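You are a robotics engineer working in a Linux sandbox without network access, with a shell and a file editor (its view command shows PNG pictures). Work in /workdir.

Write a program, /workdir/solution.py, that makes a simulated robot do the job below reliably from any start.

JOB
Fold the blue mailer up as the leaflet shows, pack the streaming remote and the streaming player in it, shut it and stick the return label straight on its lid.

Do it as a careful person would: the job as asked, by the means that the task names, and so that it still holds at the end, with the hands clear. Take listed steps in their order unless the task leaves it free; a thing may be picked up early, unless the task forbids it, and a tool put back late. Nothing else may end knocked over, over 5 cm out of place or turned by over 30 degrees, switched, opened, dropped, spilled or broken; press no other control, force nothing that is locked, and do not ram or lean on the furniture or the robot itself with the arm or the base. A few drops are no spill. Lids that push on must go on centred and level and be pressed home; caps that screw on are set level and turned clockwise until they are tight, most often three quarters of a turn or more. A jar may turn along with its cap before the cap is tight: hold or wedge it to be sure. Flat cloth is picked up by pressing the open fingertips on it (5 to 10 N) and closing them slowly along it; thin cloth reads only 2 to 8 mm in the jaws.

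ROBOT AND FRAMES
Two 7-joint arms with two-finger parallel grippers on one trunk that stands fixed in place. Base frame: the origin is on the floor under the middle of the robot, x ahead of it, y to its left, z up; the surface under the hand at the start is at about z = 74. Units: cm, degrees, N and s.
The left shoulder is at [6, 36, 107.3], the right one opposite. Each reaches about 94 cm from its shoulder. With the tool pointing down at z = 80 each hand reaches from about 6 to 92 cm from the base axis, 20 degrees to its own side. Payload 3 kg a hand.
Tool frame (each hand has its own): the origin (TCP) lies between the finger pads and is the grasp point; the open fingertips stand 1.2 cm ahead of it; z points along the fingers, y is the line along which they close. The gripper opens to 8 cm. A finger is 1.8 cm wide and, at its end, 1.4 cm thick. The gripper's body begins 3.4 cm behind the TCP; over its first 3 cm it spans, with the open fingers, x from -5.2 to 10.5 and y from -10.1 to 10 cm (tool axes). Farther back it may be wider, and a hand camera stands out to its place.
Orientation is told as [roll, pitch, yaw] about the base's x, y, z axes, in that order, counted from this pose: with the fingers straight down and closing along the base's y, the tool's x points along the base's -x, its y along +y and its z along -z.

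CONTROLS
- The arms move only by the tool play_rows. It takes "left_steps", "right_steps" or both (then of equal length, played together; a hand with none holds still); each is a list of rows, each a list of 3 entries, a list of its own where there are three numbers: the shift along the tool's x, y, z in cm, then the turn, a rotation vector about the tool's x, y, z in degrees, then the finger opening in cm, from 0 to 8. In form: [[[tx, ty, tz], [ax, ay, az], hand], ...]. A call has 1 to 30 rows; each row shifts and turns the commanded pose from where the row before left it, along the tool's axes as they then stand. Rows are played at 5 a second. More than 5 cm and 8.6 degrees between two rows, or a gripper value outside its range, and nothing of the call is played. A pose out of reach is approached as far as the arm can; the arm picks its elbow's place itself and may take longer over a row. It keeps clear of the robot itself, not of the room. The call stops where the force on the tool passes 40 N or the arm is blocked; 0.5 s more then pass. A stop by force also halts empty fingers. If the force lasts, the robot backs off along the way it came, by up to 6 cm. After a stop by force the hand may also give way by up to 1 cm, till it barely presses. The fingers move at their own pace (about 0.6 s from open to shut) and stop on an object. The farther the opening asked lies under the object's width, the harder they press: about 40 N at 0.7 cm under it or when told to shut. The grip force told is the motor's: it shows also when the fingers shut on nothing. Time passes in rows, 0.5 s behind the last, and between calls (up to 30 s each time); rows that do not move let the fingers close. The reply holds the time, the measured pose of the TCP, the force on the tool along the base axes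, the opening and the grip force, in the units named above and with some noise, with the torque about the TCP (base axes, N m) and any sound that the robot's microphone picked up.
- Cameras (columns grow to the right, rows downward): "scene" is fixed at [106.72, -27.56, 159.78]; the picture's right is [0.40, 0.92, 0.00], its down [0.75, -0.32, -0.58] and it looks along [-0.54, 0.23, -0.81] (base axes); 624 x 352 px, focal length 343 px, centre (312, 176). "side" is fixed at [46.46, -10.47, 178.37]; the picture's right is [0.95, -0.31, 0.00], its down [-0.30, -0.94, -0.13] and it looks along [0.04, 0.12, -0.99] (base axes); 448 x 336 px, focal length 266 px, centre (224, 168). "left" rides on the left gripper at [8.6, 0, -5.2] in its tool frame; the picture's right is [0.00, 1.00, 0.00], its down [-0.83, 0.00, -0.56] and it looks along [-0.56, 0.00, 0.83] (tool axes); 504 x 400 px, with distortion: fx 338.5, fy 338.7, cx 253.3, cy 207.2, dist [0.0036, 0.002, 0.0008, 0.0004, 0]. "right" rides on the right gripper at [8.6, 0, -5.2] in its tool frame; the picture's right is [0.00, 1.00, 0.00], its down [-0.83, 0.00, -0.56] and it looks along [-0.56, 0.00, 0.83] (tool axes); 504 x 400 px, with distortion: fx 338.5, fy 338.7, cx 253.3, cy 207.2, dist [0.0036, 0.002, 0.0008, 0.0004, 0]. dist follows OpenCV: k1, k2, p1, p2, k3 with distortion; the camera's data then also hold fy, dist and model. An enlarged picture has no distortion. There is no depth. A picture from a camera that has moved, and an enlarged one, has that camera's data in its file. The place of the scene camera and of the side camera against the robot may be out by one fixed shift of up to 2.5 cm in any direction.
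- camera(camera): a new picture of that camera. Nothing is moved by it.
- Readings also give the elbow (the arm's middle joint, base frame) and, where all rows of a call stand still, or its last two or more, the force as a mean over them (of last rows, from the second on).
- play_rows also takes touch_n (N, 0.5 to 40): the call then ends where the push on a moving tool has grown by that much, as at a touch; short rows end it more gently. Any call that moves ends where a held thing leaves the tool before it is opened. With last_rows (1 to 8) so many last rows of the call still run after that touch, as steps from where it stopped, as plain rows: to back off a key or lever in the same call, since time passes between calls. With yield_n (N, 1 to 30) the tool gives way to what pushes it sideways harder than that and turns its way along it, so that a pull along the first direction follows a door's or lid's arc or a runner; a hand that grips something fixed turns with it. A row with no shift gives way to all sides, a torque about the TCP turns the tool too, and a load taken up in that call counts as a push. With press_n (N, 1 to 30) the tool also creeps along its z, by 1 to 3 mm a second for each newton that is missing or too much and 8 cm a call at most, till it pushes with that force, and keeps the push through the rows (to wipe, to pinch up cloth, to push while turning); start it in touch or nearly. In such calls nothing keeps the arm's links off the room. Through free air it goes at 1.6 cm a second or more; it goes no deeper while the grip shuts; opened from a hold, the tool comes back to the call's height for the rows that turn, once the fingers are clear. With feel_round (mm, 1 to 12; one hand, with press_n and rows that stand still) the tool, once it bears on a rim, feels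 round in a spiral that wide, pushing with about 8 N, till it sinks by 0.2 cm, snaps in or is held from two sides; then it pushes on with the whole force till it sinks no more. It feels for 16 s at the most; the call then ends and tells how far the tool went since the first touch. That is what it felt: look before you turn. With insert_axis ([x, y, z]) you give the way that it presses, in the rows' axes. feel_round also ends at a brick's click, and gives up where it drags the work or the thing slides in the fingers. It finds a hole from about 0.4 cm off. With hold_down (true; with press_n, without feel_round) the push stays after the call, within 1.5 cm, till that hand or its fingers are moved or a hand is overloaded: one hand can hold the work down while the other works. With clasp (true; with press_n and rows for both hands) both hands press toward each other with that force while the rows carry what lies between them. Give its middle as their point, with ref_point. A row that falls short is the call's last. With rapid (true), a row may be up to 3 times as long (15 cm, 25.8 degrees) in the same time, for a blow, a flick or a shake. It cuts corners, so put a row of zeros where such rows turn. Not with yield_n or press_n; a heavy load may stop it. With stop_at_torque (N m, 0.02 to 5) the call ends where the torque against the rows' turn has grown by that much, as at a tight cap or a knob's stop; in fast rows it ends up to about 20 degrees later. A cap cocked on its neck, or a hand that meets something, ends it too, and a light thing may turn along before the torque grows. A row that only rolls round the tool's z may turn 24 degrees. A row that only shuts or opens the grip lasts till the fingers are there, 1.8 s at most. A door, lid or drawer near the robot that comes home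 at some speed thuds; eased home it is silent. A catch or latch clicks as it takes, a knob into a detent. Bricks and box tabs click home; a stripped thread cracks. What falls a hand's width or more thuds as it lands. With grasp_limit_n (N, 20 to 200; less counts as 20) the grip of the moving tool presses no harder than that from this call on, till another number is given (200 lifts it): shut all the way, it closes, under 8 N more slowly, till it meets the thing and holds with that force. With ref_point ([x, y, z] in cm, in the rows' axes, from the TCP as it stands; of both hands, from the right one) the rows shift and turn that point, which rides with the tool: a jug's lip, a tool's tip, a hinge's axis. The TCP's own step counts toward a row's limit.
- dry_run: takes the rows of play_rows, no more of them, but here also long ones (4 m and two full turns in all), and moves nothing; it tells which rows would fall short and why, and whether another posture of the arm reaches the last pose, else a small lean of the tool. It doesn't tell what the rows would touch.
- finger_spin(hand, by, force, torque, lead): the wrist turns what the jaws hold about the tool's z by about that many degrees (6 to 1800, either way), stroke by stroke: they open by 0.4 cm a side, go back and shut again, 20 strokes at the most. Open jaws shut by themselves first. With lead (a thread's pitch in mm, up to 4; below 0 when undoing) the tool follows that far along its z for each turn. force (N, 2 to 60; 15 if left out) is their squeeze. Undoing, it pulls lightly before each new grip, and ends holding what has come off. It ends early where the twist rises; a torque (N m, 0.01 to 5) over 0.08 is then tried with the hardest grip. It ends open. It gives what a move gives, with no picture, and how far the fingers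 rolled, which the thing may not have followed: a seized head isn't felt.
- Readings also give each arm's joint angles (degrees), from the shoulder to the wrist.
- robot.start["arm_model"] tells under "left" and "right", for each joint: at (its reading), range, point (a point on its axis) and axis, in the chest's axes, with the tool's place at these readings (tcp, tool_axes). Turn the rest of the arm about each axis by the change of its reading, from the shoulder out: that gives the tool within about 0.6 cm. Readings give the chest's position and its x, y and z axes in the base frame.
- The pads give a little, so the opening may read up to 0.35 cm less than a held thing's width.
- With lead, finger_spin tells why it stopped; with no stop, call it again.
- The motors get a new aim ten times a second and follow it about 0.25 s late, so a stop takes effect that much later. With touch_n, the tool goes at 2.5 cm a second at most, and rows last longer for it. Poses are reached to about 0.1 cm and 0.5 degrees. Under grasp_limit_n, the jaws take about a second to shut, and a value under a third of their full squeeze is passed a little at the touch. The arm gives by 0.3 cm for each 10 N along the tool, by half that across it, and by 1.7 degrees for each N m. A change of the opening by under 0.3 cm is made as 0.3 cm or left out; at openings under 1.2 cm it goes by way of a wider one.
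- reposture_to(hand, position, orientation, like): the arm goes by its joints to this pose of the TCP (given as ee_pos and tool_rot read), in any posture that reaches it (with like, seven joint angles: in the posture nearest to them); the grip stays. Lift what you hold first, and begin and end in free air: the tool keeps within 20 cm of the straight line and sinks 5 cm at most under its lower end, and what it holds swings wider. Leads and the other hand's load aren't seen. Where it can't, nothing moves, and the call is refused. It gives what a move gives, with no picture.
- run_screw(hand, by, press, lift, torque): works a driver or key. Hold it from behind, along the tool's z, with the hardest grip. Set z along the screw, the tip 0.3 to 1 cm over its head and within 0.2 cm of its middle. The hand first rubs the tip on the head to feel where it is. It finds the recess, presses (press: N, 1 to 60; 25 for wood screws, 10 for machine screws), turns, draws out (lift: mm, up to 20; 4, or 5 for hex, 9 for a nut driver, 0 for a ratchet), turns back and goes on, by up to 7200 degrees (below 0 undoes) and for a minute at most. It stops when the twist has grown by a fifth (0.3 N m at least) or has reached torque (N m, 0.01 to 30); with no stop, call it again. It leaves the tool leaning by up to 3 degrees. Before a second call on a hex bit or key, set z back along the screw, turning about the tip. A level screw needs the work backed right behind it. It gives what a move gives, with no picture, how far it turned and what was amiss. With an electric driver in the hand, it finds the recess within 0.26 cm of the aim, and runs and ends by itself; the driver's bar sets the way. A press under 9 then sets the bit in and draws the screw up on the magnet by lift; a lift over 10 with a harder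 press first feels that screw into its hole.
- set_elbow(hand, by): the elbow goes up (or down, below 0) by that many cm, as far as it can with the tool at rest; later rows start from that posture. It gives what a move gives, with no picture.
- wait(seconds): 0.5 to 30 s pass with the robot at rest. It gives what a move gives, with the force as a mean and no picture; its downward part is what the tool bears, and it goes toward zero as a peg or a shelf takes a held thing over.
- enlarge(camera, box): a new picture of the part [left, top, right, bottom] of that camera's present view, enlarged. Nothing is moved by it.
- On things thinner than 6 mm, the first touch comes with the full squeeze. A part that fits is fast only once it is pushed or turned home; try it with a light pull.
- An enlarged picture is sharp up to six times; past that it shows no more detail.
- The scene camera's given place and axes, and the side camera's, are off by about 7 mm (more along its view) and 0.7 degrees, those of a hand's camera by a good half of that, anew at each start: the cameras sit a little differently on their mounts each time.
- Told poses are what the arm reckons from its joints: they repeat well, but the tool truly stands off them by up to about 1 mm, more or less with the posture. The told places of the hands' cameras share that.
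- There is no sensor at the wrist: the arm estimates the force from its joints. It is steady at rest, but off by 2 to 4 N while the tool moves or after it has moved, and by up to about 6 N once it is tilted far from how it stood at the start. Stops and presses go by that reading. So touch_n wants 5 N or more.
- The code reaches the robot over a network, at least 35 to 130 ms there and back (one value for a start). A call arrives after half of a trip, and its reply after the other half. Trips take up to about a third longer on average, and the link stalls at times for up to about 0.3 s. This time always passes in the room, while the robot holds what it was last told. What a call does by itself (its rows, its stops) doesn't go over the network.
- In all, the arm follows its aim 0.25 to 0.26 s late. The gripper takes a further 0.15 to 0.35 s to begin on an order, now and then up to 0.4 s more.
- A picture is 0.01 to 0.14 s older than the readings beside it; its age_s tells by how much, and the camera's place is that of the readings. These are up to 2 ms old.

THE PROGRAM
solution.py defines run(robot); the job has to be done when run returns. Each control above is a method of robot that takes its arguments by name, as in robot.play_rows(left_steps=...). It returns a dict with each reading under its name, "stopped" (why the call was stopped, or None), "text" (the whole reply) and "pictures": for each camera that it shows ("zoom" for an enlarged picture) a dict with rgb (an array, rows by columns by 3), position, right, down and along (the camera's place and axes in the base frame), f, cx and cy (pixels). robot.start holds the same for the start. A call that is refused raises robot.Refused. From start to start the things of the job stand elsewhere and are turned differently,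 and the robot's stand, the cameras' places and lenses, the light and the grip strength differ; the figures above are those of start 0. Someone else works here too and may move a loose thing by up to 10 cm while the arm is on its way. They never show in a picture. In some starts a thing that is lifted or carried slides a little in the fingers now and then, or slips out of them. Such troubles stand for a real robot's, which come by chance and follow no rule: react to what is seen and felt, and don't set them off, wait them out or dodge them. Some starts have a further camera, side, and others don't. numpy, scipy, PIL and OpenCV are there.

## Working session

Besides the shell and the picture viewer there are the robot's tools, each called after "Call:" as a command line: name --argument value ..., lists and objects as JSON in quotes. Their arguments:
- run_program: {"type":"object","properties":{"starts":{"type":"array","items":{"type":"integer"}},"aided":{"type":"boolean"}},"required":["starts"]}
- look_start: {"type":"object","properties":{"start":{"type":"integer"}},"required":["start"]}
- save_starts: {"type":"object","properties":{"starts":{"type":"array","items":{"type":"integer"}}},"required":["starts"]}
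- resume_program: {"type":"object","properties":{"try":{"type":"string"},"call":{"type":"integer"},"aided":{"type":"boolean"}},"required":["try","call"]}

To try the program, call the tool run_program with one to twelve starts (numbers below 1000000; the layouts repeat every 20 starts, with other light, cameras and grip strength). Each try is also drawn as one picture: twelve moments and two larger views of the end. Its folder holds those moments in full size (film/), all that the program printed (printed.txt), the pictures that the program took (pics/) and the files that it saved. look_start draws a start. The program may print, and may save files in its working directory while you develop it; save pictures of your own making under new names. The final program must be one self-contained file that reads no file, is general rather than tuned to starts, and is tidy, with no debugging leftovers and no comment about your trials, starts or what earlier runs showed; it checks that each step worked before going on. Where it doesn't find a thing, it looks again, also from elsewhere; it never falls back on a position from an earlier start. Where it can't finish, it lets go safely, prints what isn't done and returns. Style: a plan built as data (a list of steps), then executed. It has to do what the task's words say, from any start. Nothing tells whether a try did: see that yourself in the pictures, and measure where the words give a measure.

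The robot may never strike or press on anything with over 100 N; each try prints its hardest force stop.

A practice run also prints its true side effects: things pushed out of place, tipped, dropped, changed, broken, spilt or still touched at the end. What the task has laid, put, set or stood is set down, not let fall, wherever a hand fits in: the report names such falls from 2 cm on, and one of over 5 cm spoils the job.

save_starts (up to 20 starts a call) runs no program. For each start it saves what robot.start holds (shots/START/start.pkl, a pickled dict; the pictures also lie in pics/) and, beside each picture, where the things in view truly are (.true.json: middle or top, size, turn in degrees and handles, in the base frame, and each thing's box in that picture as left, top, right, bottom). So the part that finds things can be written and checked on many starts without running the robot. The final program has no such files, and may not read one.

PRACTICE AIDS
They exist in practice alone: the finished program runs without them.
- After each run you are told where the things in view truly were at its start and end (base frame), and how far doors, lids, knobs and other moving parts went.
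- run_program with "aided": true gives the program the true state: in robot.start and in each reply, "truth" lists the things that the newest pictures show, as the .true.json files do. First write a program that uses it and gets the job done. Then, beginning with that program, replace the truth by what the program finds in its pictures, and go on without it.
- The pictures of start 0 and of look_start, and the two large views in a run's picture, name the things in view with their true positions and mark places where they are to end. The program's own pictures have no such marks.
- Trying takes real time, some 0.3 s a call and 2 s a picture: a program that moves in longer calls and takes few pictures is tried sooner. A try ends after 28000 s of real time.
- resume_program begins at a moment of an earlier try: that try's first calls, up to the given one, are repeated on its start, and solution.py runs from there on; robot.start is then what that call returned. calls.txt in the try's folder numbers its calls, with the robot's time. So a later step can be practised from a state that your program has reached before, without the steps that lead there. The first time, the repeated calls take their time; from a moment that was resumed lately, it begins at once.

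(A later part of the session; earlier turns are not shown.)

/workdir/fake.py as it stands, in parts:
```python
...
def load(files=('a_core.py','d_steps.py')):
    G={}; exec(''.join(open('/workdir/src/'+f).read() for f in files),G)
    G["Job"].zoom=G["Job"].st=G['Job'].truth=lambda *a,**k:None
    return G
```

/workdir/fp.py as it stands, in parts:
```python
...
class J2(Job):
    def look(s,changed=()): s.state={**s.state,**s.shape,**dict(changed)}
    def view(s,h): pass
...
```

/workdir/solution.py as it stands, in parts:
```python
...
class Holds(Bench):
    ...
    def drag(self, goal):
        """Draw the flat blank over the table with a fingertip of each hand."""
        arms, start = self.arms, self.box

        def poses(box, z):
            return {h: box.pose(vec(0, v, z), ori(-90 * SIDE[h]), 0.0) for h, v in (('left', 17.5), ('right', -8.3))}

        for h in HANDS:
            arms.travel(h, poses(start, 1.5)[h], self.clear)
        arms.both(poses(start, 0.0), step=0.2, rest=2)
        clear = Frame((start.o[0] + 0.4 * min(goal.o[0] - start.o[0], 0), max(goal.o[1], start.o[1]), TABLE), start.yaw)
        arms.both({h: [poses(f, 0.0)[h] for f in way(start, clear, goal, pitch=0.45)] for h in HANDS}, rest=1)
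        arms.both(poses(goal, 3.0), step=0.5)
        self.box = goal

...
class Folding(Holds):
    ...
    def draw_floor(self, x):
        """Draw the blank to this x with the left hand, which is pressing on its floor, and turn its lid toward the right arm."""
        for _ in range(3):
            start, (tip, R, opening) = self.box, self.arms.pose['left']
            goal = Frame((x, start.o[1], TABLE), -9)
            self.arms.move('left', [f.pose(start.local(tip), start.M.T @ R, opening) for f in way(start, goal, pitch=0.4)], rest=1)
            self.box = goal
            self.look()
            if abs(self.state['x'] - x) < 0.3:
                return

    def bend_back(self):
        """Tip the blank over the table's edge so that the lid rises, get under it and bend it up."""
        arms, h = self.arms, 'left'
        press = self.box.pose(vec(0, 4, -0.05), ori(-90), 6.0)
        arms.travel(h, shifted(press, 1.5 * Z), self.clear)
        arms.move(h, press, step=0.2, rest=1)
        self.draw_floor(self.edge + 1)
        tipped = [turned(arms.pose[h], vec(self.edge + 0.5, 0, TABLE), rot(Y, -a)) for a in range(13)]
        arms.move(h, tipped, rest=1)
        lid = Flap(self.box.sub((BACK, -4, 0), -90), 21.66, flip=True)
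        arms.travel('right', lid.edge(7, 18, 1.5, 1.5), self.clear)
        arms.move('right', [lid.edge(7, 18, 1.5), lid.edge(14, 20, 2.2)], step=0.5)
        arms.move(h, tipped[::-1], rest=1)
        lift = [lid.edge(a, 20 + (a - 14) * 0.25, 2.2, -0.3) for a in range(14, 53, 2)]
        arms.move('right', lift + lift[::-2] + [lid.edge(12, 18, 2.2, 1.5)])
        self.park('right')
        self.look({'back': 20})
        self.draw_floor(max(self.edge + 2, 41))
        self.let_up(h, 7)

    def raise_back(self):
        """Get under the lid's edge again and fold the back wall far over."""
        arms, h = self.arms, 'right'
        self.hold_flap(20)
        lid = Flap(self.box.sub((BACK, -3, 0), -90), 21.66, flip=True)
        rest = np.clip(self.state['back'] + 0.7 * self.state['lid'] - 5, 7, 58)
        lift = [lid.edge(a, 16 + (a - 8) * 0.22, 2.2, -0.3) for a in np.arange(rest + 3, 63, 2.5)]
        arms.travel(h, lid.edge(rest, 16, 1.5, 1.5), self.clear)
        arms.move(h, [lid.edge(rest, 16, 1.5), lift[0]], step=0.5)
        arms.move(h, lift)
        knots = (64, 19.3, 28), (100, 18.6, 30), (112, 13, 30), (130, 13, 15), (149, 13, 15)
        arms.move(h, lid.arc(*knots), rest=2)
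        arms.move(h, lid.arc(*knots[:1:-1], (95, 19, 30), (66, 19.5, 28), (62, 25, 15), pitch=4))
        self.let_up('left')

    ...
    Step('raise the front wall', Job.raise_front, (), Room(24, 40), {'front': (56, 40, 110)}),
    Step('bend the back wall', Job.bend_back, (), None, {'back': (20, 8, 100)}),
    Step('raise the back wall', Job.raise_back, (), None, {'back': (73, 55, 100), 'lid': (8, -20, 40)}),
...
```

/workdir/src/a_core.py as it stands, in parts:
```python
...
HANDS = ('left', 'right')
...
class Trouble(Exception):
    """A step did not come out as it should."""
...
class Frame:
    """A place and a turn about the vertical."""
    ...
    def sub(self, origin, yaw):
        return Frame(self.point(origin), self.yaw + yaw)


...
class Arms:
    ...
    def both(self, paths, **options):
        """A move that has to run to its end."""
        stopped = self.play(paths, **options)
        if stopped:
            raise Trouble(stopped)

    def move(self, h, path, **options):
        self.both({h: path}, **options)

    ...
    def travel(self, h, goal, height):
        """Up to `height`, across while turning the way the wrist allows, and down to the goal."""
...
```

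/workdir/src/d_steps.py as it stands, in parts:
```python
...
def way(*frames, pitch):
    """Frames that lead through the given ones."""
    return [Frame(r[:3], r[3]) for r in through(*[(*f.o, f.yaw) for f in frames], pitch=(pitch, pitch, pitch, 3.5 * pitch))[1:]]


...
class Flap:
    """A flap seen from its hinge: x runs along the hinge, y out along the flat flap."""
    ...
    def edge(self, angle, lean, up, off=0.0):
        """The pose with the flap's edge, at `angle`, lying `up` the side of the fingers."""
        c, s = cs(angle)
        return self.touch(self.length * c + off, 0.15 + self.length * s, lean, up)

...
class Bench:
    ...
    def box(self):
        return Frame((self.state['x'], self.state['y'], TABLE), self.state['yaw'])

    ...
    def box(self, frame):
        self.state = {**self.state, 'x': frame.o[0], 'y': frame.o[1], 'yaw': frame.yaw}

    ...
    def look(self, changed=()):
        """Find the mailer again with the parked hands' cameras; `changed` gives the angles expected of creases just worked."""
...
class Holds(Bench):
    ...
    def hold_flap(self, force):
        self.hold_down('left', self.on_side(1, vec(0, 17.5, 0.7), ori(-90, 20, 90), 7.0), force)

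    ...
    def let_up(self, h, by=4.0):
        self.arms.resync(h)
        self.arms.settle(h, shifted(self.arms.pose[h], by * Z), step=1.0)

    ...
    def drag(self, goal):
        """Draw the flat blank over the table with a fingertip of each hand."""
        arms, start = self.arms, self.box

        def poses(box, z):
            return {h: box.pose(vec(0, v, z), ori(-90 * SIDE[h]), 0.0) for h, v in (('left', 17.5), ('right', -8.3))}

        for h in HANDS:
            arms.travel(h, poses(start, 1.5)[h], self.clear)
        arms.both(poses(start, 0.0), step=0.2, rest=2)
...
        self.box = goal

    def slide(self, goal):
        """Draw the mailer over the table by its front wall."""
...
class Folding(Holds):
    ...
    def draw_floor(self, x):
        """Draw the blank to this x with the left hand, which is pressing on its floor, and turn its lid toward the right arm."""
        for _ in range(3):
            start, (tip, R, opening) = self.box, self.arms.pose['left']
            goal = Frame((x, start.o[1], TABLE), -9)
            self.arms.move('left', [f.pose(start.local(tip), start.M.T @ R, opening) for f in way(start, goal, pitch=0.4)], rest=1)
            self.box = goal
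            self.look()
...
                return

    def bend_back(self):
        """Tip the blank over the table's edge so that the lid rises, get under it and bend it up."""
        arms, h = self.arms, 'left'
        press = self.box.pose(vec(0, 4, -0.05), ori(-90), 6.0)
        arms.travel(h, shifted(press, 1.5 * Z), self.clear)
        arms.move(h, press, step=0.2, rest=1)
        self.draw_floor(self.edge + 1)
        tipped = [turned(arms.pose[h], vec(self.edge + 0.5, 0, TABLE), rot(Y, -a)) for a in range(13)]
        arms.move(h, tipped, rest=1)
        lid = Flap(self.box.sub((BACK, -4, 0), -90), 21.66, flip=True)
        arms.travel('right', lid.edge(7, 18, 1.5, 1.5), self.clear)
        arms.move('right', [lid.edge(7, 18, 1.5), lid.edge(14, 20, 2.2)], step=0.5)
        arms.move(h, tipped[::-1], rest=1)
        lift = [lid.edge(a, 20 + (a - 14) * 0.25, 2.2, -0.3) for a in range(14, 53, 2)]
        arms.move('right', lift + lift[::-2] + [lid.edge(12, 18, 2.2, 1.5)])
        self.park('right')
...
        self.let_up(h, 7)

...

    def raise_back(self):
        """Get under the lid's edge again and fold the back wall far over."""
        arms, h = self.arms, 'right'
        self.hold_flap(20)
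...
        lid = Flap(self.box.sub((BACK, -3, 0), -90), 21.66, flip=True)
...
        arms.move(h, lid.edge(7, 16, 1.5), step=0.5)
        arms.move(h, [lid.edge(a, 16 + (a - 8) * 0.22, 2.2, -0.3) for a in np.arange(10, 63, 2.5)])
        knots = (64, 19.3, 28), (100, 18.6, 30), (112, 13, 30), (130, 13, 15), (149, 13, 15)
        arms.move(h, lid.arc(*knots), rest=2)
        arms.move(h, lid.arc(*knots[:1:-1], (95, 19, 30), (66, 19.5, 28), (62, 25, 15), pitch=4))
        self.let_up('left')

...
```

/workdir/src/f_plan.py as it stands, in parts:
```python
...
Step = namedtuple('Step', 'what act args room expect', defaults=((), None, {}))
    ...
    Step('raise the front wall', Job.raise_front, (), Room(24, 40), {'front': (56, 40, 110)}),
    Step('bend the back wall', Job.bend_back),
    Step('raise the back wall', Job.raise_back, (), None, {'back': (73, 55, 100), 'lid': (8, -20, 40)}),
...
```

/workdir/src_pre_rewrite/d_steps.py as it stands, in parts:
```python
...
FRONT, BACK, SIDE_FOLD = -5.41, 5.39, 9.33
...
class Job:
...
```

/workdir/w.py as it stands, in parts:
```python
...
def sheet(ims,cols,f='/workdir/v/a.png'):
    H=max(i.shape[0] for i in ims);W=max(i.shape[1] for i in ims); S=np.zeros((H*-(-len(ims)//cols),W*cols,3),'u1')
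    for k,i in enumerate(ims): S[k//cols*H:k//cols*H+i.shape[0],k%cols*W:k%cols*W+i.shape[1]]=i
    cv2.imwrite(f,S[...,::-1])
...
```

Call:
run_program --starts '[12]' --aided true

```text
start 12: the program ran to its end; ended at 442 s after 219 calls; force stops 0; side effects: none; picture: runs/078_start12/film.png
truly, at the start (base frame, cm): blue mailer middle [55.3, -5.3, 74.1], turned -87.0 degrees; streaming remote middle [47.3, 25.4, 74.8], turned -68.0 degrees; blue mailer inside top [55.7, -5.3, 74.3], turned -87.0 degrees; streaming player middle [65.1, 24.0, 74.8], turned -109.0 degrees; return label middle [59.4, -44.0, 81.5], turned -78.0 degrees; blue mailer right inner wall middle [56.2, -24.1, 74.1], turned to 0.0 degrees (shut 90.0, open 0.0); blue mailer right wall top middle [56.1, -20.9, 74.1], turned to 0.0 degrees (shut 90.0, open 0.0); blue mailer right outer wall middle [55.9, -17.6, 74.1], turned to -0.0 degrees (shut 90.0, open 0.0); blue mailer right front ear middle [47.7, -17.1, 74.1], turned to -0.0 degrees (shut 90.0, open 0.0); blue mailer right back ear middle [64.1, -16.3, 74.1], turned to 0.0 degrees (shut 90.0, open 0.0); label feeder middle [63.4, -43.1, 77.7], turned -78.0 degrees; blue mailer front wall middle [47.0, -5.8, 74.1], turned to 0.0 degrees (shut 90.0, open 0.0); blue mailer right lid wing middle [72.4, -14.8, 74.1], turned to 0.0 degrees (shut 90.0, open 0.0); blue mailer left inner wall middle [54.3, 13.5, 74.1], turned to 0.0 degrees (shut 90.0, open 0.0); blue mailer back wall middle [63.6, -4.9, 74.1], turned to -0.0 degrees (shut 90.0, open 0.0); blue mailer left wall top middle [54.5, 10.2, 74.1], turned to 0.0 degrees (shut 90.0, open 0.0)
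truly, at the end (base frame, cm): blue mailer middle [40.9, -3.5, 75.1], turned -100.0 degrees; streaming remote middle [42.6, 53.1, 74.8], turned 0.0 degrees; blue mailer inside top [41.3, -3.6, 75.2], turned -100.0 degrees; streaming player middle [53.8, 44.1, 74.8], turned -108.0 degrees; return label middle [59.4, -44.0, 81.5], turned -78.0 degrees; label feeder middle [63.4, -43.1, 77.7], turned -78.0 degrees; bottom letter boxes door middle [69.7, -70.6, 107.0], turned to 0.0 degrees (shut 0.0, open 105.0); blue mailer right inner wall middle [37.6, -22.1, 75.1], turned to -0.0 degrees (shut 90.0, open 0.0); blue mailer right wall top middle [38.2, -18.9, 75.1], turned to 0.0 degrees (shut 90.0, open 0.0); blue mailer right lid wing middle [55.3, -16.6, 74.6], turned to 0.0 degrees (shut 90.0, open 0.0); blue mailer right back ear middle [46.9, -16.1, 74.2], turned to 0.0 degrees (shut 90.0, open 0.0); blue mailer left inner wall middle [44.2, 15.0, 75.1], turned to 0.1 degrees (shut 90.0, open 0.0); blue mailer right outer wall middle [38.7, -15.7, 75.1], turned to 0.0 degrees (shut 90.0, open 0.0); blue mailer right front ear middle [32.4, -13.6, 78.6], turned to 0.0 degrees (shut 90.0, open 0.0); teal t-shirt middle [78.0, 43.3, 78.1], its own corners (two of the hem, then the upper outer ends) [[84.4, 43.3, 74.6], [78.3, 43.1, 74.6], [74.5, 52.7, 74.6], [83.0, 35.2, 74.6]], the middle of its top edge [70.4, 46.2, 75.1], 18% lying open; blue mailer left wall top middle [43.6, 11.8, 75.1], turned to -0.1 degrees (shut 90.0, open 0.0)
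truly, parts that move: blue mailer right inner wall turns from 90 (shut) to 0 (open) degrees: 0 at the start, 0 to 0 on the way, -0 at the end; blue mailer right wall top turns from 90 (shut) to 0 (open) degrees: 0 at the start, 0 to 0 on the way, 0 at the end; blue mailer right outer wall turns from 90 (shut) to 0 (open) degrees: -0 at the start, -0 to -0 on the way, 0 at the end; blue mailer right front ear turns from 90 (shut) to 0 (open) degrees: -0 at the start, -0 to -0 on the way, 0 at the end; blue mailer right back ear turns from 90 (shut) to 0 (open) degrees: 0 at the start, 0 to 0 on the way, 0 at the end; blue mailer front wall turns from 90 (shut) to 0 (open) degrees: 0 at the start, 0 to 113.6 on the way, 52.8 at the end; blue mailer right lid wing turns from 90 (shut) to 0 (open) degrees: 0 at the start, 0 to 0 on the way, 0 at the end; blue mailer left inner wall turns from 90 (shut) to 0 (open) degrees: 0 at the start, 0 to 0.1 on the way, 0.1 at the end
draw the player aside: the player is not out of the way
bend the back wall: the crease back stands at -0 degrees
bend the back wall: the crease back stands at 0 degrees
bend the back wall: the crease back stands at -0 degrees
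Not done: bend the back wall; raise the back wall; crease the front wall; fold the left ears in; fold the right ears in; raise the right side wall; raise the left side wall; roll the right inner wall in and lock it; roll the left inner wall in and lock it; fold the left wing in; fold the right wing in; fold the tuck flap in; pack the remote; pack the player; bring the lid over; tuck the lid in; press the lid home; lay the label on the lid; press the label on
```

```bash
cd /workdir; ./lg 190
```

```text
/workdir/runs/078_start12
== 0 find the mailer, the table edge and the label @0 t0 real0
  find@20 the label ([59.48, -44.12, 81.5], 12.4) true [59.4, -44.0, 81.5] 12.0 tilt 0
  look@24 m0/0 (55.33 -5.32 3.0)  | err (0.03 -0.02 -0.0) 
  edge 35.49 [ 0.1  0.   0.5 -0.2 -0.3  0.1] [-0.3 -0.1 -0.3 -0.1  0.1  0. ]
== 1 set the remote aside @24 t40 real39
  find@26 the remote ([47.27, 25.52, 74.0], 22.2) true [47.3, 25.4, 74.8] 22.0 tilt 0
  find@28 the remote ([47.29, 25.46, 74.0], 22.1) true [47.3, 25.4, 74.8] 22.0 tilt 0
  find@40 the remote ([42.65, 53.03, 74.0], -89.8) true [42.6, 53.1, 74.8] -90.0 tilt 0
  look@44 m0 (55.34 -5.34 3.0)  | err (0.04 -0.04 -0.0) 
== 2 draw the player aside @44 t77 real75
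  find@46 the player ([65.11, 24.02, 74.0], -18.8) true [65.1, 24.0, 74.8] -19.0 tilt 0
  find@48 the player ([65.1, 24.02, 74.0], -19.5) true [65.1, 24.0, 74.8] -19.0 tilt 0
  find@56 the player None true [66.8, 14.8, 74.8] -18.0 tilt 0
  find@59 the player ([66.78, 14.99, 74.0], -18.4) true [66.8, 14.8, 74.8] -18.0 tilt 0
  find@61 the player ([66.74, 14.9, 74.0], -18.3) true [66.8, 14.8, 74.8] -18.0 tilt 0
PRINT draw the player aside: the player is not out of the way
  look@66 m0 (55.33 -5.35 3.0)  | err (0.03 -0.05 -0.0) 
== 2 draw the player aside @66 t127 real123
  find@68 the player ([66.72, 14.86, 74.0], -18.3) true [66.8, 14.8, 74.8] -18.0 tilt 0
  find@77 the player ([53.68, 43.63, 74.0], -18.2) true [53.8, 44.1, 74.8] -18.0 tilt 0
  look@81 m0 (55.35 -5.33 2.9)  | err (0.05 -0.03 -0.1) 
== 3 raise the front wall @81 t164 real166
  look@95 m0 (43.93 -3.49 4.1)  | err (-0.07 0.01 0.1) 
  look@108 m0 (42.97 -3.49 2.0)  | err (-0.03 0.01 0.0) 
  look@121 m0 (42.65 -3.55 1.1)  | err (-0.05 -0.05 0.1) 
  look@135 m0 (43.11 -3.58 1.2) F=59 | err (-0.09 0.02 0.2) 
== 4 bend the back wall @135 t271 real303
   [bend_back:809 @136] l:[0.1 3.9 1.5] F[ 2 -2  1] g6.01 | (43.16 -3.58 1.0) 
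   [bend_back:810 @137] l:[0.1 4.  0.3] F[ 1 -1  6] g6.01 | (43.52 -3.58 1.0) 
   [draw_floor:799 @138] l:[-5.7  4.1  0.4] F[4 1 8] g5.98 | (37.76 -3.60 -5.7) 
  look@139 m0 (37.71 -3.57 -5.7) F=52 | err (-0.06 0.03 0.0) 
   [draw_floor:799 @140] l:[-1.8  3.8  0.4] F[4 1 9] g5.98 | (36.58 -3.68 -8.6) 
  look@141 m0 (36.50 -3.75 -8.5) F=50 | err (-0.08 -0.07 0.0) 
   [bend_back:813 @142] l:[-1.   4.   0.5] F[ 0 -1 12] g5.98 | (36.44 -3.68 -9.0) tilt12 
   [bend_back:815 @143] r:[28.8 -3.9  1.1] F[0 1 0] g0.00 | (36.44 -3.68 -9.0) tilt12 
   [bend_back:816 @144] r:[26.5 -4.1  3. ] F[ 1  1 -2] g0.00 | (36.44 -3.68 -9.0) tilt12 
   [bend_back:817 @145] l:[-1.   4.   0.4] F[-1  2  8] g5.98 | (36.40 -3.68 -9.2) B=8 lid=7
   [bend_back:819 @146] r:[25.9 -4.   3.8] F[1 0 1] g0.00 | (36.28 -3.64 -9.4) B=13 lid=6
   [bend_back:819 @147] r:[28.2 -4.   2.4] F[-2  1 -1] g0.00 | (36.30 -3.64 -9.2) B=13 lid=6
   [park:181 @148] r:[28.2 -4.1 15. ] F[ 0  1 -2] g0.00 | (36.30 -3.64 -9.2) B=13 lid=6
  look@151 m0 (36.26 -3.83 -9.1) B=14 | err (-0.04 -0.17 0.0) 
   [draw_floor:799 @152] l:[3.9 4.8 0.4] F[-2  0  9] g5.98 | (38.90 -3.54 -11.1) B=10 lid=5
  look@153 m0 (38.87 -3.71 -10.8) F=49 B=10 lid=5 | err (-0.03 -0.17 0.4) F-4 
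   [draw_floor:799 @154] l:[3.2 4.8 0.4] F[-2  0  8] g6.01 | (40.74 -3.52 -10.1) B=7 lid=5
  look@155 m0 (40.68 -3.74 -9.6) F=50 B=7 lid=5 RFE=4 | err (-0.10 -0.22 0.3) 
   [draw_floor:799 @156] l:[1.7 4.5 0.3] F[-3  0  9] g6.01 | (40.96 -3.50 -9.6) B=7 lid=5
  look@157 m0 (40.90 -3.68 -9.3) F=50 B=7 lid=6 RT=-4 RFE=4 | err (-0.07 -0.18 0.3) 
   [let_up:681 @158] l:[1.6 4.5 7. ] F[1 0 1] g6.01 | (41.06 -3.50 -9.6) tilt9 B=8 lid=5
   [park:181 @159] l:[ 1.6  4.5 15. ] F[1 1 0] g6.01 | (41.06 -3.50 -9.6) tilt9 B=8 lid=5
  look@163 m6 (40.99 -3.48 -9.6) B=-0 lid=5 LFE=11 RO=4 RT=-4 RFE=9 | err (-0.11 0.02 0.4) RO+4 RT-4 RFE+9 tilt9
PRINT bend the back wall: the crease back stands at -0 degrees
  look@165 m7 (40.98 -3.48 -9.6) B=0 lid=4 LFE=12 RFE=10 | err (-0.12 0.02 0.4) RFE+10 tilt9
== 4 bend the back wall @165 t327 real393
   [bend_back:809 @166] l:[-0.1  4.1  1.5] F[0 0 1] g6.01 | (41.00 -3.50 -9.8) tilt4 B=9 lid=5
   [bend_back:810 @167] l:[-0.   3.9  0.4] F[-2  2 12] g6.01 | (40.98 -3.50 -9.6) B=9 lid=5
   [draw_floor:799 @168] l:[-4.2  3.2  0.4] F[ 4  2 11] g5.98 | (37.68 -3.62 -8.6) B=10 lid=4
  look@169 m0 (37.60 -3.83 -8.3) F=50 B=9 lid=6 LFE=12 | err (-0.08 -0.21 0.3) LFE+12 
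   [draw_floor:799 @170] l:[-1.9  3.9  0.4] F[ 3  1 10] g5.98 | (36.56 -3.66 -8.9) B=9 lid=4
  look@171 m0 (36.49 -3.87 -8.8) F=48 B=9 lid=6 LFE=12 RFE=4 | err (-0.07 -0.21 0.1) F-5 LFE+12 RFE+4 
   [bend_back:813 @172] l:[-1.   4.1  0.5] F[ 0  1 14] g5.98 | (36.48 -3.66 -9.0) tilt12 B=9 lid=4
   [bend_back:815 @173] r:[28.9 -4.   1.1] F[ 0 -1  0] g0.00 | (36.48 -3.66 -9.0) tilt12 B=9 lid=4
   [bend_back:816 @174] r:[26.5 -4.   3.1] F[ 0  0 -2] g0.00 | (36.46 -3.68 -9.0) tilt12 B=9 lid=4
   [bend_back:817 @175] l:[-1.   4.1  0.3] F[ 1  2 11] g5.98 | (36.42 -3.70 -9.6) B=11 lid=4
   [bend_back:819 @176] r:[26.  -4.   3.8] F[-1  1 -1] g0.00 | (36.36 -3.70 -9.6) B=14 lid=6
   [bend_back:819 @177] r:[28.3 -4.   2.4] F[-1  1 -1] g0.00 | (36.36 -3.70 -9.6) B=14 lid=6
   [park:181 @178] r:[28.3 -4.  15. ] F[ 0  0 -2] g0.00 | (36.36 -3.70 -9.6) B=14 lid=6
  look@181 m0 (36.31 -3.83 -9.4) F=52 B=16 | err (-0.05 -0.13 0.2) 
   [draw_floor:799 @182] l:[3.5 4.7 0.4] F[-4 -1 11] g5.98 | (38.68 -3.58 -10.8) B=11 lid=5
  look@183 m0 (38.61 -3.73 -10.4) F=48 B=12 lid=4 RFE=4 | err (-0.07 -0.15 0.4) F-5 
   [draw_floor:799 @184] l:[3.5 4.8 0.4] F[-2 -1 10] g5.98 | (40.80 -3.56 -10.0) B=8 lid=5
  look@185 m0 (40.73 -3.77 -9.6) F=49 B=8 lid=6 RFE=5 | err (-0.08 -0.21 0.3) F-4 
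   [let_up:681 @186] l:[1.5 4.5 7. ] F[1 0 0] g6.01 | (40.92 -3.52 -10.0) tilt10 B=9 lid=5
   [park:181 @187] l:[ 1.5  4.4 15. ] F[ 1 -1  1] g6.01 | (40.92 -3.52 -10.0) tilt10 B=9 lid=5
  look@191 m12 (40.82 -3.50 -9.9) B=0 lid=4 LO=4 LFE=13 RFE=10 | err (-0.08 -0.00 0.1) RFE+10 tilt10
PRINT bend the back wall: the crease back stands at 0 degrees
  look@193 m14 (40.83 -3.52 -9.9) B=0 lid=4 LFE=13 RFE=11 | err (-0.07 -0.02 0.1) RFE+11 tilt10
== 4 bend the back wall @193 t384 real480
   [bend_back:809 @194] l:[0.  4.  1.5] F[0 0 2] g5.90 | (40.88 -3.52 -10.2) tilt5 B=10 lid=5
   [bend_back:810 @195] l:[0.  4.  0.3] F[-1  2 11] g5.85 | (40.86 -3.58 -10.1) B=10 lid=5
   [draw_floor:799 @196] l:[-4.1  3.3  0.4] F[4 2 9] g5.87 | (37.78 -3.74 -8.0) B=11 lid=4
  look@197 m0 (37.70 -3.94 -7.9) F=49 B=10 lid=5 LFE=13 RFE=4 | err (-0.09 -0.20 0.1) F-4 LFE+13 RFE+4 
   [draw_floor:799 @198] l:[-2.1  4.1  0.3] F[ 3  3 10] g5.92 | (36.54 -3.72 -9.0) B=11 lid=4
  look@199 m0 (36.46 -3.94 -8.8) F=47 B=10 lid=5 LFE=13 RFE=4 | err (-0.08 -0.22 0.1) F-6 LFE+13 RFE+4 
   [bend_back:813 @200] l:[-1.   4.3  0.5] F[ 0  2 15] g5.90 | (36.44 -3.74 -9.0) tilt12 B=11 lid=4
   [bend_back:815 @201] r:[28.8 -4.2  0.9] F[-1  0 -2] g0.00 | (36.42 -3.74 -9.0) tilt12 B=10 lid=4
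   [bend_back:816 @202] r:[26.5 -4.   3. ] F[ 1  0 -2] g0.00 | (36.42 -3.76 -9.0) tilt12 B=10 lid=4
   [bend_back:817 @203] l:[-1.1  4.2  0.3] F[ 1  1 10] g5.90 | (36.34 -3.80 -9.6) B=11 lid=4
   [bend_back:819 @204] r:[25.9 -4.   3.7] F[0 1 0] g0.00 | (36.30 -3.80 -9.8) B=14 lid=6
   [bend_back:819 @205] r:[28.3 -4.   2.2] F[-1  0  0] g0.00 | (36.30 -3.80 -9.8) B=14 lid=6
   [park:181 @206] r:[28.3 -4.  15. ] F[-1  1 -2] g0.00 | (36.30 -3.80 -9.8) B=14 lid=6
  look@209 m0 (36.27 -3.97 -9.5) B=16 lid=4 | err (-0.04 -0.17 0.3) 
   [draw_floor:799 @210] l:[3.6 5.  0.3] F[-4 -1 11] g5.90 | (38.68 -3.60 -10.7) B=12 lid=5
  look@211 m0 (38.62 -3.78 -10.6) F=48 B=13 lid=4 | err (-0.06 -0.18 0.1) F-5 
   [draw_floor:799 @212] l:[3.5 4.9 0.3] F[-2 -2 10] g5.90 | (40.78 -3.58 -10.2) B=8 lid=5
  look@213 m1 (40.73 -3.76 -9.7) F=49 B=8 lid=6 RFE=4 | err (-0.06 -0.18 0.4) F-4 
   [let_up:681 @214] l:[1.5 4.6 6.9] F[0 0 0] g5.90 | (40.88 -3.54 -10.0) tilt10 B=10 lid=5
   [park:181 @215] l:[ 1.5  4.7 15.1] F[1 1 1] g5.90 | (40.88 -3.54 -10.0) tilt10 B=10 lid=5
  look@219 m10 (40.78 -3.57 -9.9) B=-0 lid=5 LO=4 LFE=13 RO=4 RFE=6 | err (-0.12 -0.07 0.1) RO+4 RFE+6 tilt10
PRINT bend the back wall: the crease back stands at -0 degrees
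PRINT Not done: bend the back wall; raise the back wall; crease the front wall; fold the left ears in; fold the right ears in; raise the right side wall; raise the left side wall; roll the r
END @219 real569
```

```bash
cd /workdir && python3 - <<'EOF'
d=open('src/d_steps.py').read()
d=d.replace('''        self.look({'back': 20})
        self.draw_floor(max(self.edge + 2, 41))
        self.let_up(h, 7)
''','''        self.look({'back': 13, 'lid': 6})
        self.draw_floor(max(self.edge + 2, 39.5))
        self.check_lid_edge()
        self.let_up(h, 7)

    def check_lid_edge(self):
        if self.state['back'] + 0.7 * self.state['lid'] < 8:
            raise Trouble("there is no room for a finger under the lid's edge")
''')
old=d[d.index("        rest = np.clip("):d.index("        knots = (64, 19.3, 28)")]
d=d.replace(old,'''        self.look({'back': 8, 'lid': 5})
        self.check_lid_edge()
        lid = Flap(self.box.sub((BACK, -3, 0), -90), 21.66, flip=True)
        arms.travel(h, lid.edge(7, 16, 1.5, 1.5), self.clear)
        arms.move(h, lid.edge(7, 16, 1.5), step=0.5)
        arms.move(h, [lid.edge(a, 16 + (a - 8) * 0.22, 2.2, -0.3) for a in np.arange(10, 63, 2.5)])
''')
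d=d.replace('''        self.hold_flap(20)
        lid = Flap(self.box.sub((BACK, -3, 0), -90), 21.66, flip=True)
''','''        self.hold_flap(20)
''')
old=d[d.index("        clear = Frame((start.o[0]"):d.index("        self.box = goal\n\n    def slide")]
d=d.replace(old,'''        shift = goal.o - start.o
        clear = Frame(start.o + (0.4 * min(shift[0], 0), max(shift[1], 0), 0), start.yaw)
        beyond = Frame(goal.o + shift * (0.06 + 0.5 / max(np.linalg.norm(shift), 0.7)), goal.yaw)      # the fingertips slip a little
        arms.both({h: [poses(f, 0.0)[h] for f in way(start, clear, beyond, pitch=0.45)] for h in HANDS}, rest=1)
        arms.both(poses(beyond, 3.0), step=0.5)
''')
d=d.replace('''            if abs(self.state['x'] - x) < 0.3:''','''            if abs(self.state['x'] - x) < 0.4:''')
open('src/d_steps.py','w').write(d)
p=open('src/f_plan.py').read()
p=p.replace("Step('bend the back wall', Job.bend_back, (), None, {'back': (20, 8, 100)})","Step('bend the back wall', Job.bend_back)")
open('src/f_plan.py','w').write(p)
EOF
sed -i "s/    def view(s,h): pass/    def view(s,h): pass\n    def check_lid_edge(s): pass/" fp.py; python3 fp.py 1 3 10 17 19 2>&1 | grep -v '^layout.*xx' | cut -c1-130; python3 - <<'EOF'
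import sys; sys.path.insert(0,'/workdir')
import pickle,numpy as np,cv2
from w import *
ims=[]
for i,e in ((10,25.5),(17,25.5),(1,30.5),(14,40.5)):
    s=pickle.load(open(f'/workdir/shots/{i}/start.pkl','rb')); p=s['pictures']['side']
    xs,ys=np.meshgrid(np.arange(e+60,e-5,-.15),np.arange(75,-45,-.15),indexing='ij'); P=np.stack([xs,ys,xs*0+74],-1)-p['position']
    z=P@p['along']; im=cv2.remap(p['rgb'],(p['cx']+p['f']*(P@p['right'])/z).astype('f4'),(p['cy']+p['f']*(P@p['down'])/z).astype('f4'),cv2.INTER_CUBIC)
    for dx in (0,30,40,45,50): cv2.line(im,(0,int((60-dx)/.15)),(800,int((60-dx)/.15)),(255,0,0),1)
    for y in (60,40,0): cv2.line(im,(int((75-y)/.15),0),(int((75-y)/.15),440),(255,0,0),1)
    ims.append(im)
sheet(ims,2)
EOF
```

```text
layout 1 edge 30.5 y 2.7 2.7 2.7 2.7 2.7 16.2 16.2 2.7 16.2 2.7 2.7 10.2 10.2 10.2 10.2 10.2 10.2 10.2 10.2 10.2
!!03 raise_front   gap 27.8 w6/sh        err 0.0 margin   3 l4 own  10 low  0.3 hand2
layout 3 edge 40.5 y 4.0 4.0 4.0 4.0 4.0 17.5 17.5 4.0 17.5 4.0 4.0 11.5 11.5 11.5 11.5 11.5 11.5 11.5 11.5 11.5
layout 10 edge 25.5 y -3.5 -3.5 -3.5 0.0 0.0 9.0 9.0 0.0 9.0 0.0 0.0 3.0 3.0 3.0 3.0 3.0 3.0 3.0 3.0 3.0
!!01 set_remote_aside gap 47.0 sh/sh        err 0.0 margin   4 l4 own  11 low  5.1 hand2
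!!07 fold_ears1    gap  3.7 hand2/bulge  err 0.0 margin  25 l4 own  20 low  2.7 cam
    05 raise_back feeder 13.0 basket 10.8 leaflet -1.9
layout 17 edge 25.5 y -2.6 -2.6 -2.6 0.0 0.0 10.9 10.9 0.0 10.9 0.0 0.0 4.9 4.9 4.9 4.9 4.9 4.9 4.9 4.9 4.9
!!bring flat       gap  5.4 w6/bulge     err 0.0 margin   4 l4 own  10 low  4.5 hand2
!!03 raise_front   gap 21.1 w6/sh        err 0.0 margin   4 l4 own  11 low  0.3 hand2
!!07 fold_ears1    gap  3.7 hand2/bulge  err 0.0 margin  25 l4 own  20 low  2.7 cam
!!21 lay_label     gap 24.0 sh/w6        err 0.0 margin   1 r4 own   4 low  4.1 hand2
    bring flat feeder 0.5 basket 17.4 leaflet 12.9
    05 raise_back feeder 13.6 basket 10.0 leaflet -1.9
layout 19 edge 45.5 y -3.5 -3.5 -3.5 0.0 0.0 8.8 8.8 0.0 8.8 0.0 0.0 2.8 2.8 2.8 2.8 2.8 2.8 2.8 2.8 2.8
!!05 raise_back    gap  8.6 box/hand2    err 0.3 margin  24 r4 own  24 low  3.4 cam
!!14 fold_wing-1   gap  6.6 hand1/hand2  err 0.3 margin  27 l4 own  21 low  5.8 cam
```

View /workdir/v/a.png

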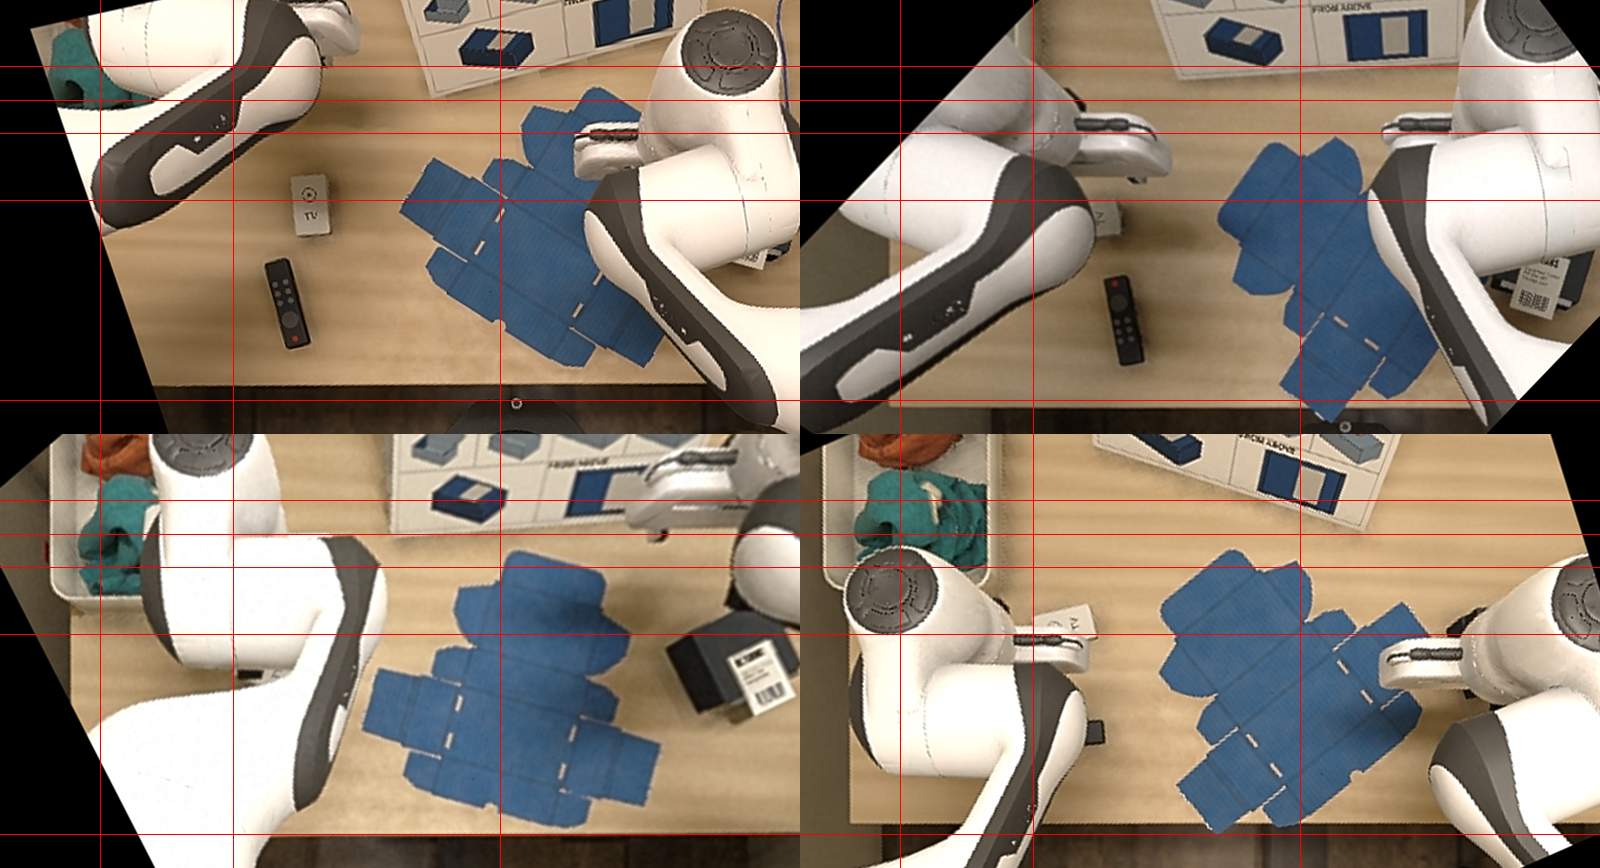

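```bash
cd /workdir; wc -l src/*.py; cat src/a_core.py
```

```text
  205 src/a_core.py
  175 src/b_eyes.py
  145 src/c_things.py
  537 src/d_steps.py
  119 src/e_pack.py
   95 src/f_plan.py
   83 src/z_dev.py
 1359 total
import re
from collections import namedtuple

import numpy as np
import cv2
from scipy.spatial.transform import Rotation

HANDS = ('left', 'right')
SIDE = {'left': 1, 'right': -1}
HAND = {1: 'left', -1: 'right'}
X, Y, Z = np.eye(3)
DOWN = np.diag([-1.0, 1.0, -1.0])
TIP = 1.2           # fingertips ahead of the TCP
TABLE = 74.0


class Trouble(Exception):
    """A step did not come out as it should."""


def vec(*a):
    return np.array(a, float)


def cs(deg):
    return np.cos(np.radians(deg)), np.sin(np.radians(deg))


def rot(axis, deg):
    axis = np.asarray(axis, float)
    return Rotation.from_rotvec(axis / np.linalg.norm(axis) * np.radians(deg)).as_matrix()


def ori(yaw=0.0, lean=0.0, to=0.0):
    """Fingers down, turned by yaw; then the body leaned by `lean` toward the azimuth `to`."""
    c, s = cs(to)
    return rot([-s, c, 0], lean) @ rot(Z, yaw) @ DOWN


def wrap(deg, middle=0.0, period=360.0):
    return (deg - middle + period / 2) % period - period / 2 + middle


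class Frame:
    """A place and a turn about the vertical."""

    def __init__(self, origin, yaw):
        self.o, self.yaw, self.M = np.array(origin, float), float(yaw), rot(Z, yaw)

    def point(self, p):
        return self.o + np.asarray(p, float) @ self.M.T

    def local(self, p):
        return (np.asarray(p, float) - self.o) @ self.M

    def pose(self, tip, R, grip):
        return self.point(tip), self.M @ R, grip

    def sub(self, origin, yaw):
        return Frame(self.point(origin), self.yaw + yaw)


def at(place, R, grip, part):
    """The pose that puts `part` (tool axes, from between the fingertips) at `place`."""
    return np.asarray(place, float) - R @ np.asarray(part, float), R, grip


def shifted(pose, by, grip=None):
    return pose[0] + np.asarray(by, float), pose[1], pose[2] if grip is None else grip


def tcp(pose):
    return pose[0] - TIP * pose[1][:, 2]


def row(a, b):
    """The row that takes a hand from one pose to the next."""
    spin = Rotation.from_matrix(a[1].T @ b[1]).as_rotvec(degrees=True)
    return [((tcp(b) - tcp(a)) @ a[1]).round(5).tolist(), spin.round(5).tolist(), float(np.clip(b[2], 0, 8))]


def reading(reply, h):
    """The pose of a hand as the robot tells it."""
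    R = Rotation.from_euler('xyz', reply[h + '_tool_rot'], degrees=True).as_matrix() @ DOWN
    return np.array(reply[h + '_ee_pos']) + TIP * R[:, 2], R, float(np.clip(reply[h + '_gripper_width'], 0, 8))


# Out of the way, with the hand's camera looking at the work from the side.
PARK = {h: (vec(50, 36 * s, 111), ori(-90 * s, 16, 90 * s), 8.0) for h, s in SIDE.items()}


class Arms:
    """Both arms. A pose is (point between the fingertips, tool axes, opening) in the base frame."""

    def __init__(self, robot):
        self.robot, self.reply = robot, robot.start
        self.pose = {h: self.measured(h) for h in HANDS}

    def measured(self, h):
        return reading(self.reply, h)

    def width(self, h):
        return self.reply[h + '_gripper_width']

    def force(self, h):
        return np.array(self.reply[h + '_contact_force'])

    def resync(self, h):
        self.pose[h] = self.measured(h)[:2] + (self.pose[h][2],)

    def split(self, paths, step, turn):
        """The poses of each path, one for each row, with all hands in step."""
        paths = {h: [p] if isinstance(p, tuple) else list(p) for h, p in paths.items()}
        poses = {h: [self.pose[h]] for h in paths}
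        for k in range(max(map(len, paths.values()))):
            legs = {h: (poses[h][-1], path[min(k, len(path) - 1)]) for h, path in paths.items()}
            spins = {h: Rotation.from_matrix(a[1].T @ b[1]).as_rotvec() for h, (a, b) in legs.items()}
            n = int(np.ceil(max(max(np.linalg.norm(tcp(b) - tcp(a)) / step, np.degrees(np.linalg.norm(spins[h])) / turn, 1)
                                for h, (a, b) in legs.items())))
            for h, ((p, R, g), (q, _, opening)) in legs.items():
                poses[h] += [(p + (q - p) * f, R @ Rotation.from_rotvec(spins[h] * f).as_matrix(), g + (opening - g) * f)
                             for f in np.arange(1, n + 1) / n]
        return {h: path[1:] for h, path in poses.items()}

    def play(self, paths, step=3.0, turn=8.0, rest=0, again=0, **options):
        """Take each hand through its poses, going on `again` times after a stop. Returns why it stopped for good, or None."""
        poses = {h: path + path[-1:] * rest for h, path in self.split(paths, step, turn).items()}
        while all(poses.values()):
            rows = {h + '_steps': [row(a, b) for a, b in zip([self.pose[h]] + path, path[:30])] for h, path in poses.items()}
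            self.reply = self.robot.play_rows(**rows, **options)
            short = re.search(r'out of reach.*', self.reply['text'])
            stopped = self.reply['stopped'] or short and short[0]
            found = re.search(r'row (\d+)', stopped or '')
            done = int(found[1]) - 1 if found else 30
            for h, path in poses.items():
                self.pose[h], poses[h] = path[:done + bool(found)][-1], path[done:]
            if stopped:
                for h in poses:
                    self.resync(h)
                again -= 0.1 if 'held thing' in stopped else 1
                if short or not found or again <= -1:
                    return stopped
                poses = {h: lead + poses[h][1:] for h, lead in self.split({h: p[0] for h, p in poses.items()}, 0.3, 2.0).items()}
        return None

    def both(self, paths, **options):
        """A move that has to run to its end."""
        stopped = self.play(paths, **options)
        if stopped:
            raise Trouble(stopped)

    def move(self, h, path, **options):
        self.both({h: path}, **options)

    def settle(self, h, path, **options):
        """A move that ends in free air, where the measured place is taken as the commanded one."""
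        self.move(h, path, rest=2, **options)
        self.pose[h] = (self.measured(h)[0],) + self.pose[h][1:]

    def grip(self, h, opening, **options):
        self.move(h, self.pose[h][:2] + (opening,), rest=2, **options)

    def rise(self, h, height):
        p, R, g = self.pose[h]
        if p[2] < height - 0.5:
            self.play({h: (vec(p[0], p[1], height), R, g)}, step=4.0, again=2)

    def swing(self, h, goal, like):
        """Go by the joints, into the posture nearest to `like`."""
        angles = Rotation.from_matrix(goal[1] @ DOWN).as_euler('xyz', degrees=True)
        self.reply = self.robot.reposture_to(hand=h, position=tcp(goal).tolist(), orientation=angles.tolist(), like=list(like))
        self.resync(h)
        self.settle(h, goal)

    def parked(self, h):
        return np.linalg.norm(self.pose[h][0] - PARK[h][0]) < 1

    def park(self, h, height):
        """Up to `height`, then by the joints to the side, which also leaves the wrist unflipped."""
        if not self.parked(h):
            self.rise(h, height)
            self.swing(h, PARK[h], (0, -20, -6, 133, 15, 69, -101))

    @staticmethod
    def heading(h, R):
        """The tool's yaw, counted within the range that this wrist turns through."""
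        x, y, z, w = Rotation.from_matrix(R @ DOWN).as_quat()
        return wrap(np.degrees(2 * np.arctan2(z, w)), -105.0 * SIDE[h])

    def travel(self, h, goal, height):
        """Up to `height`, across while turning the way the wrist allows, and down to the goal."""
        self.rise(h, height)
        if abs(self.reply[h + '_joint angles'][4]) > 100:
            self.park(h, height)
        top, R, g = self.pose[h]
        q, S, opening = goal
        over = vec(q[0], q[1], max(q[2], height))
        a, b = self.heading(h, R), self.heading(h, S)
        lean = [Rotation.from_matrix(T @ ori(yaw).T).as_rotvec() for T, yaw in ((R, a), (S, b))]
        n = int(abs(b - a) // 45) + 1
        path = []
        for f in np.arange(1, n + 1) / n:
            tilt = Rotation.from_rotvec(lean[0] + (lean[1] - lean[0]) * f).as_matrix()
            path.append((top + (over - top) * f, tilt @ ori(a + (b - a) * f), opening))
        self.settle(h, path + [goal], step=4.0)
```

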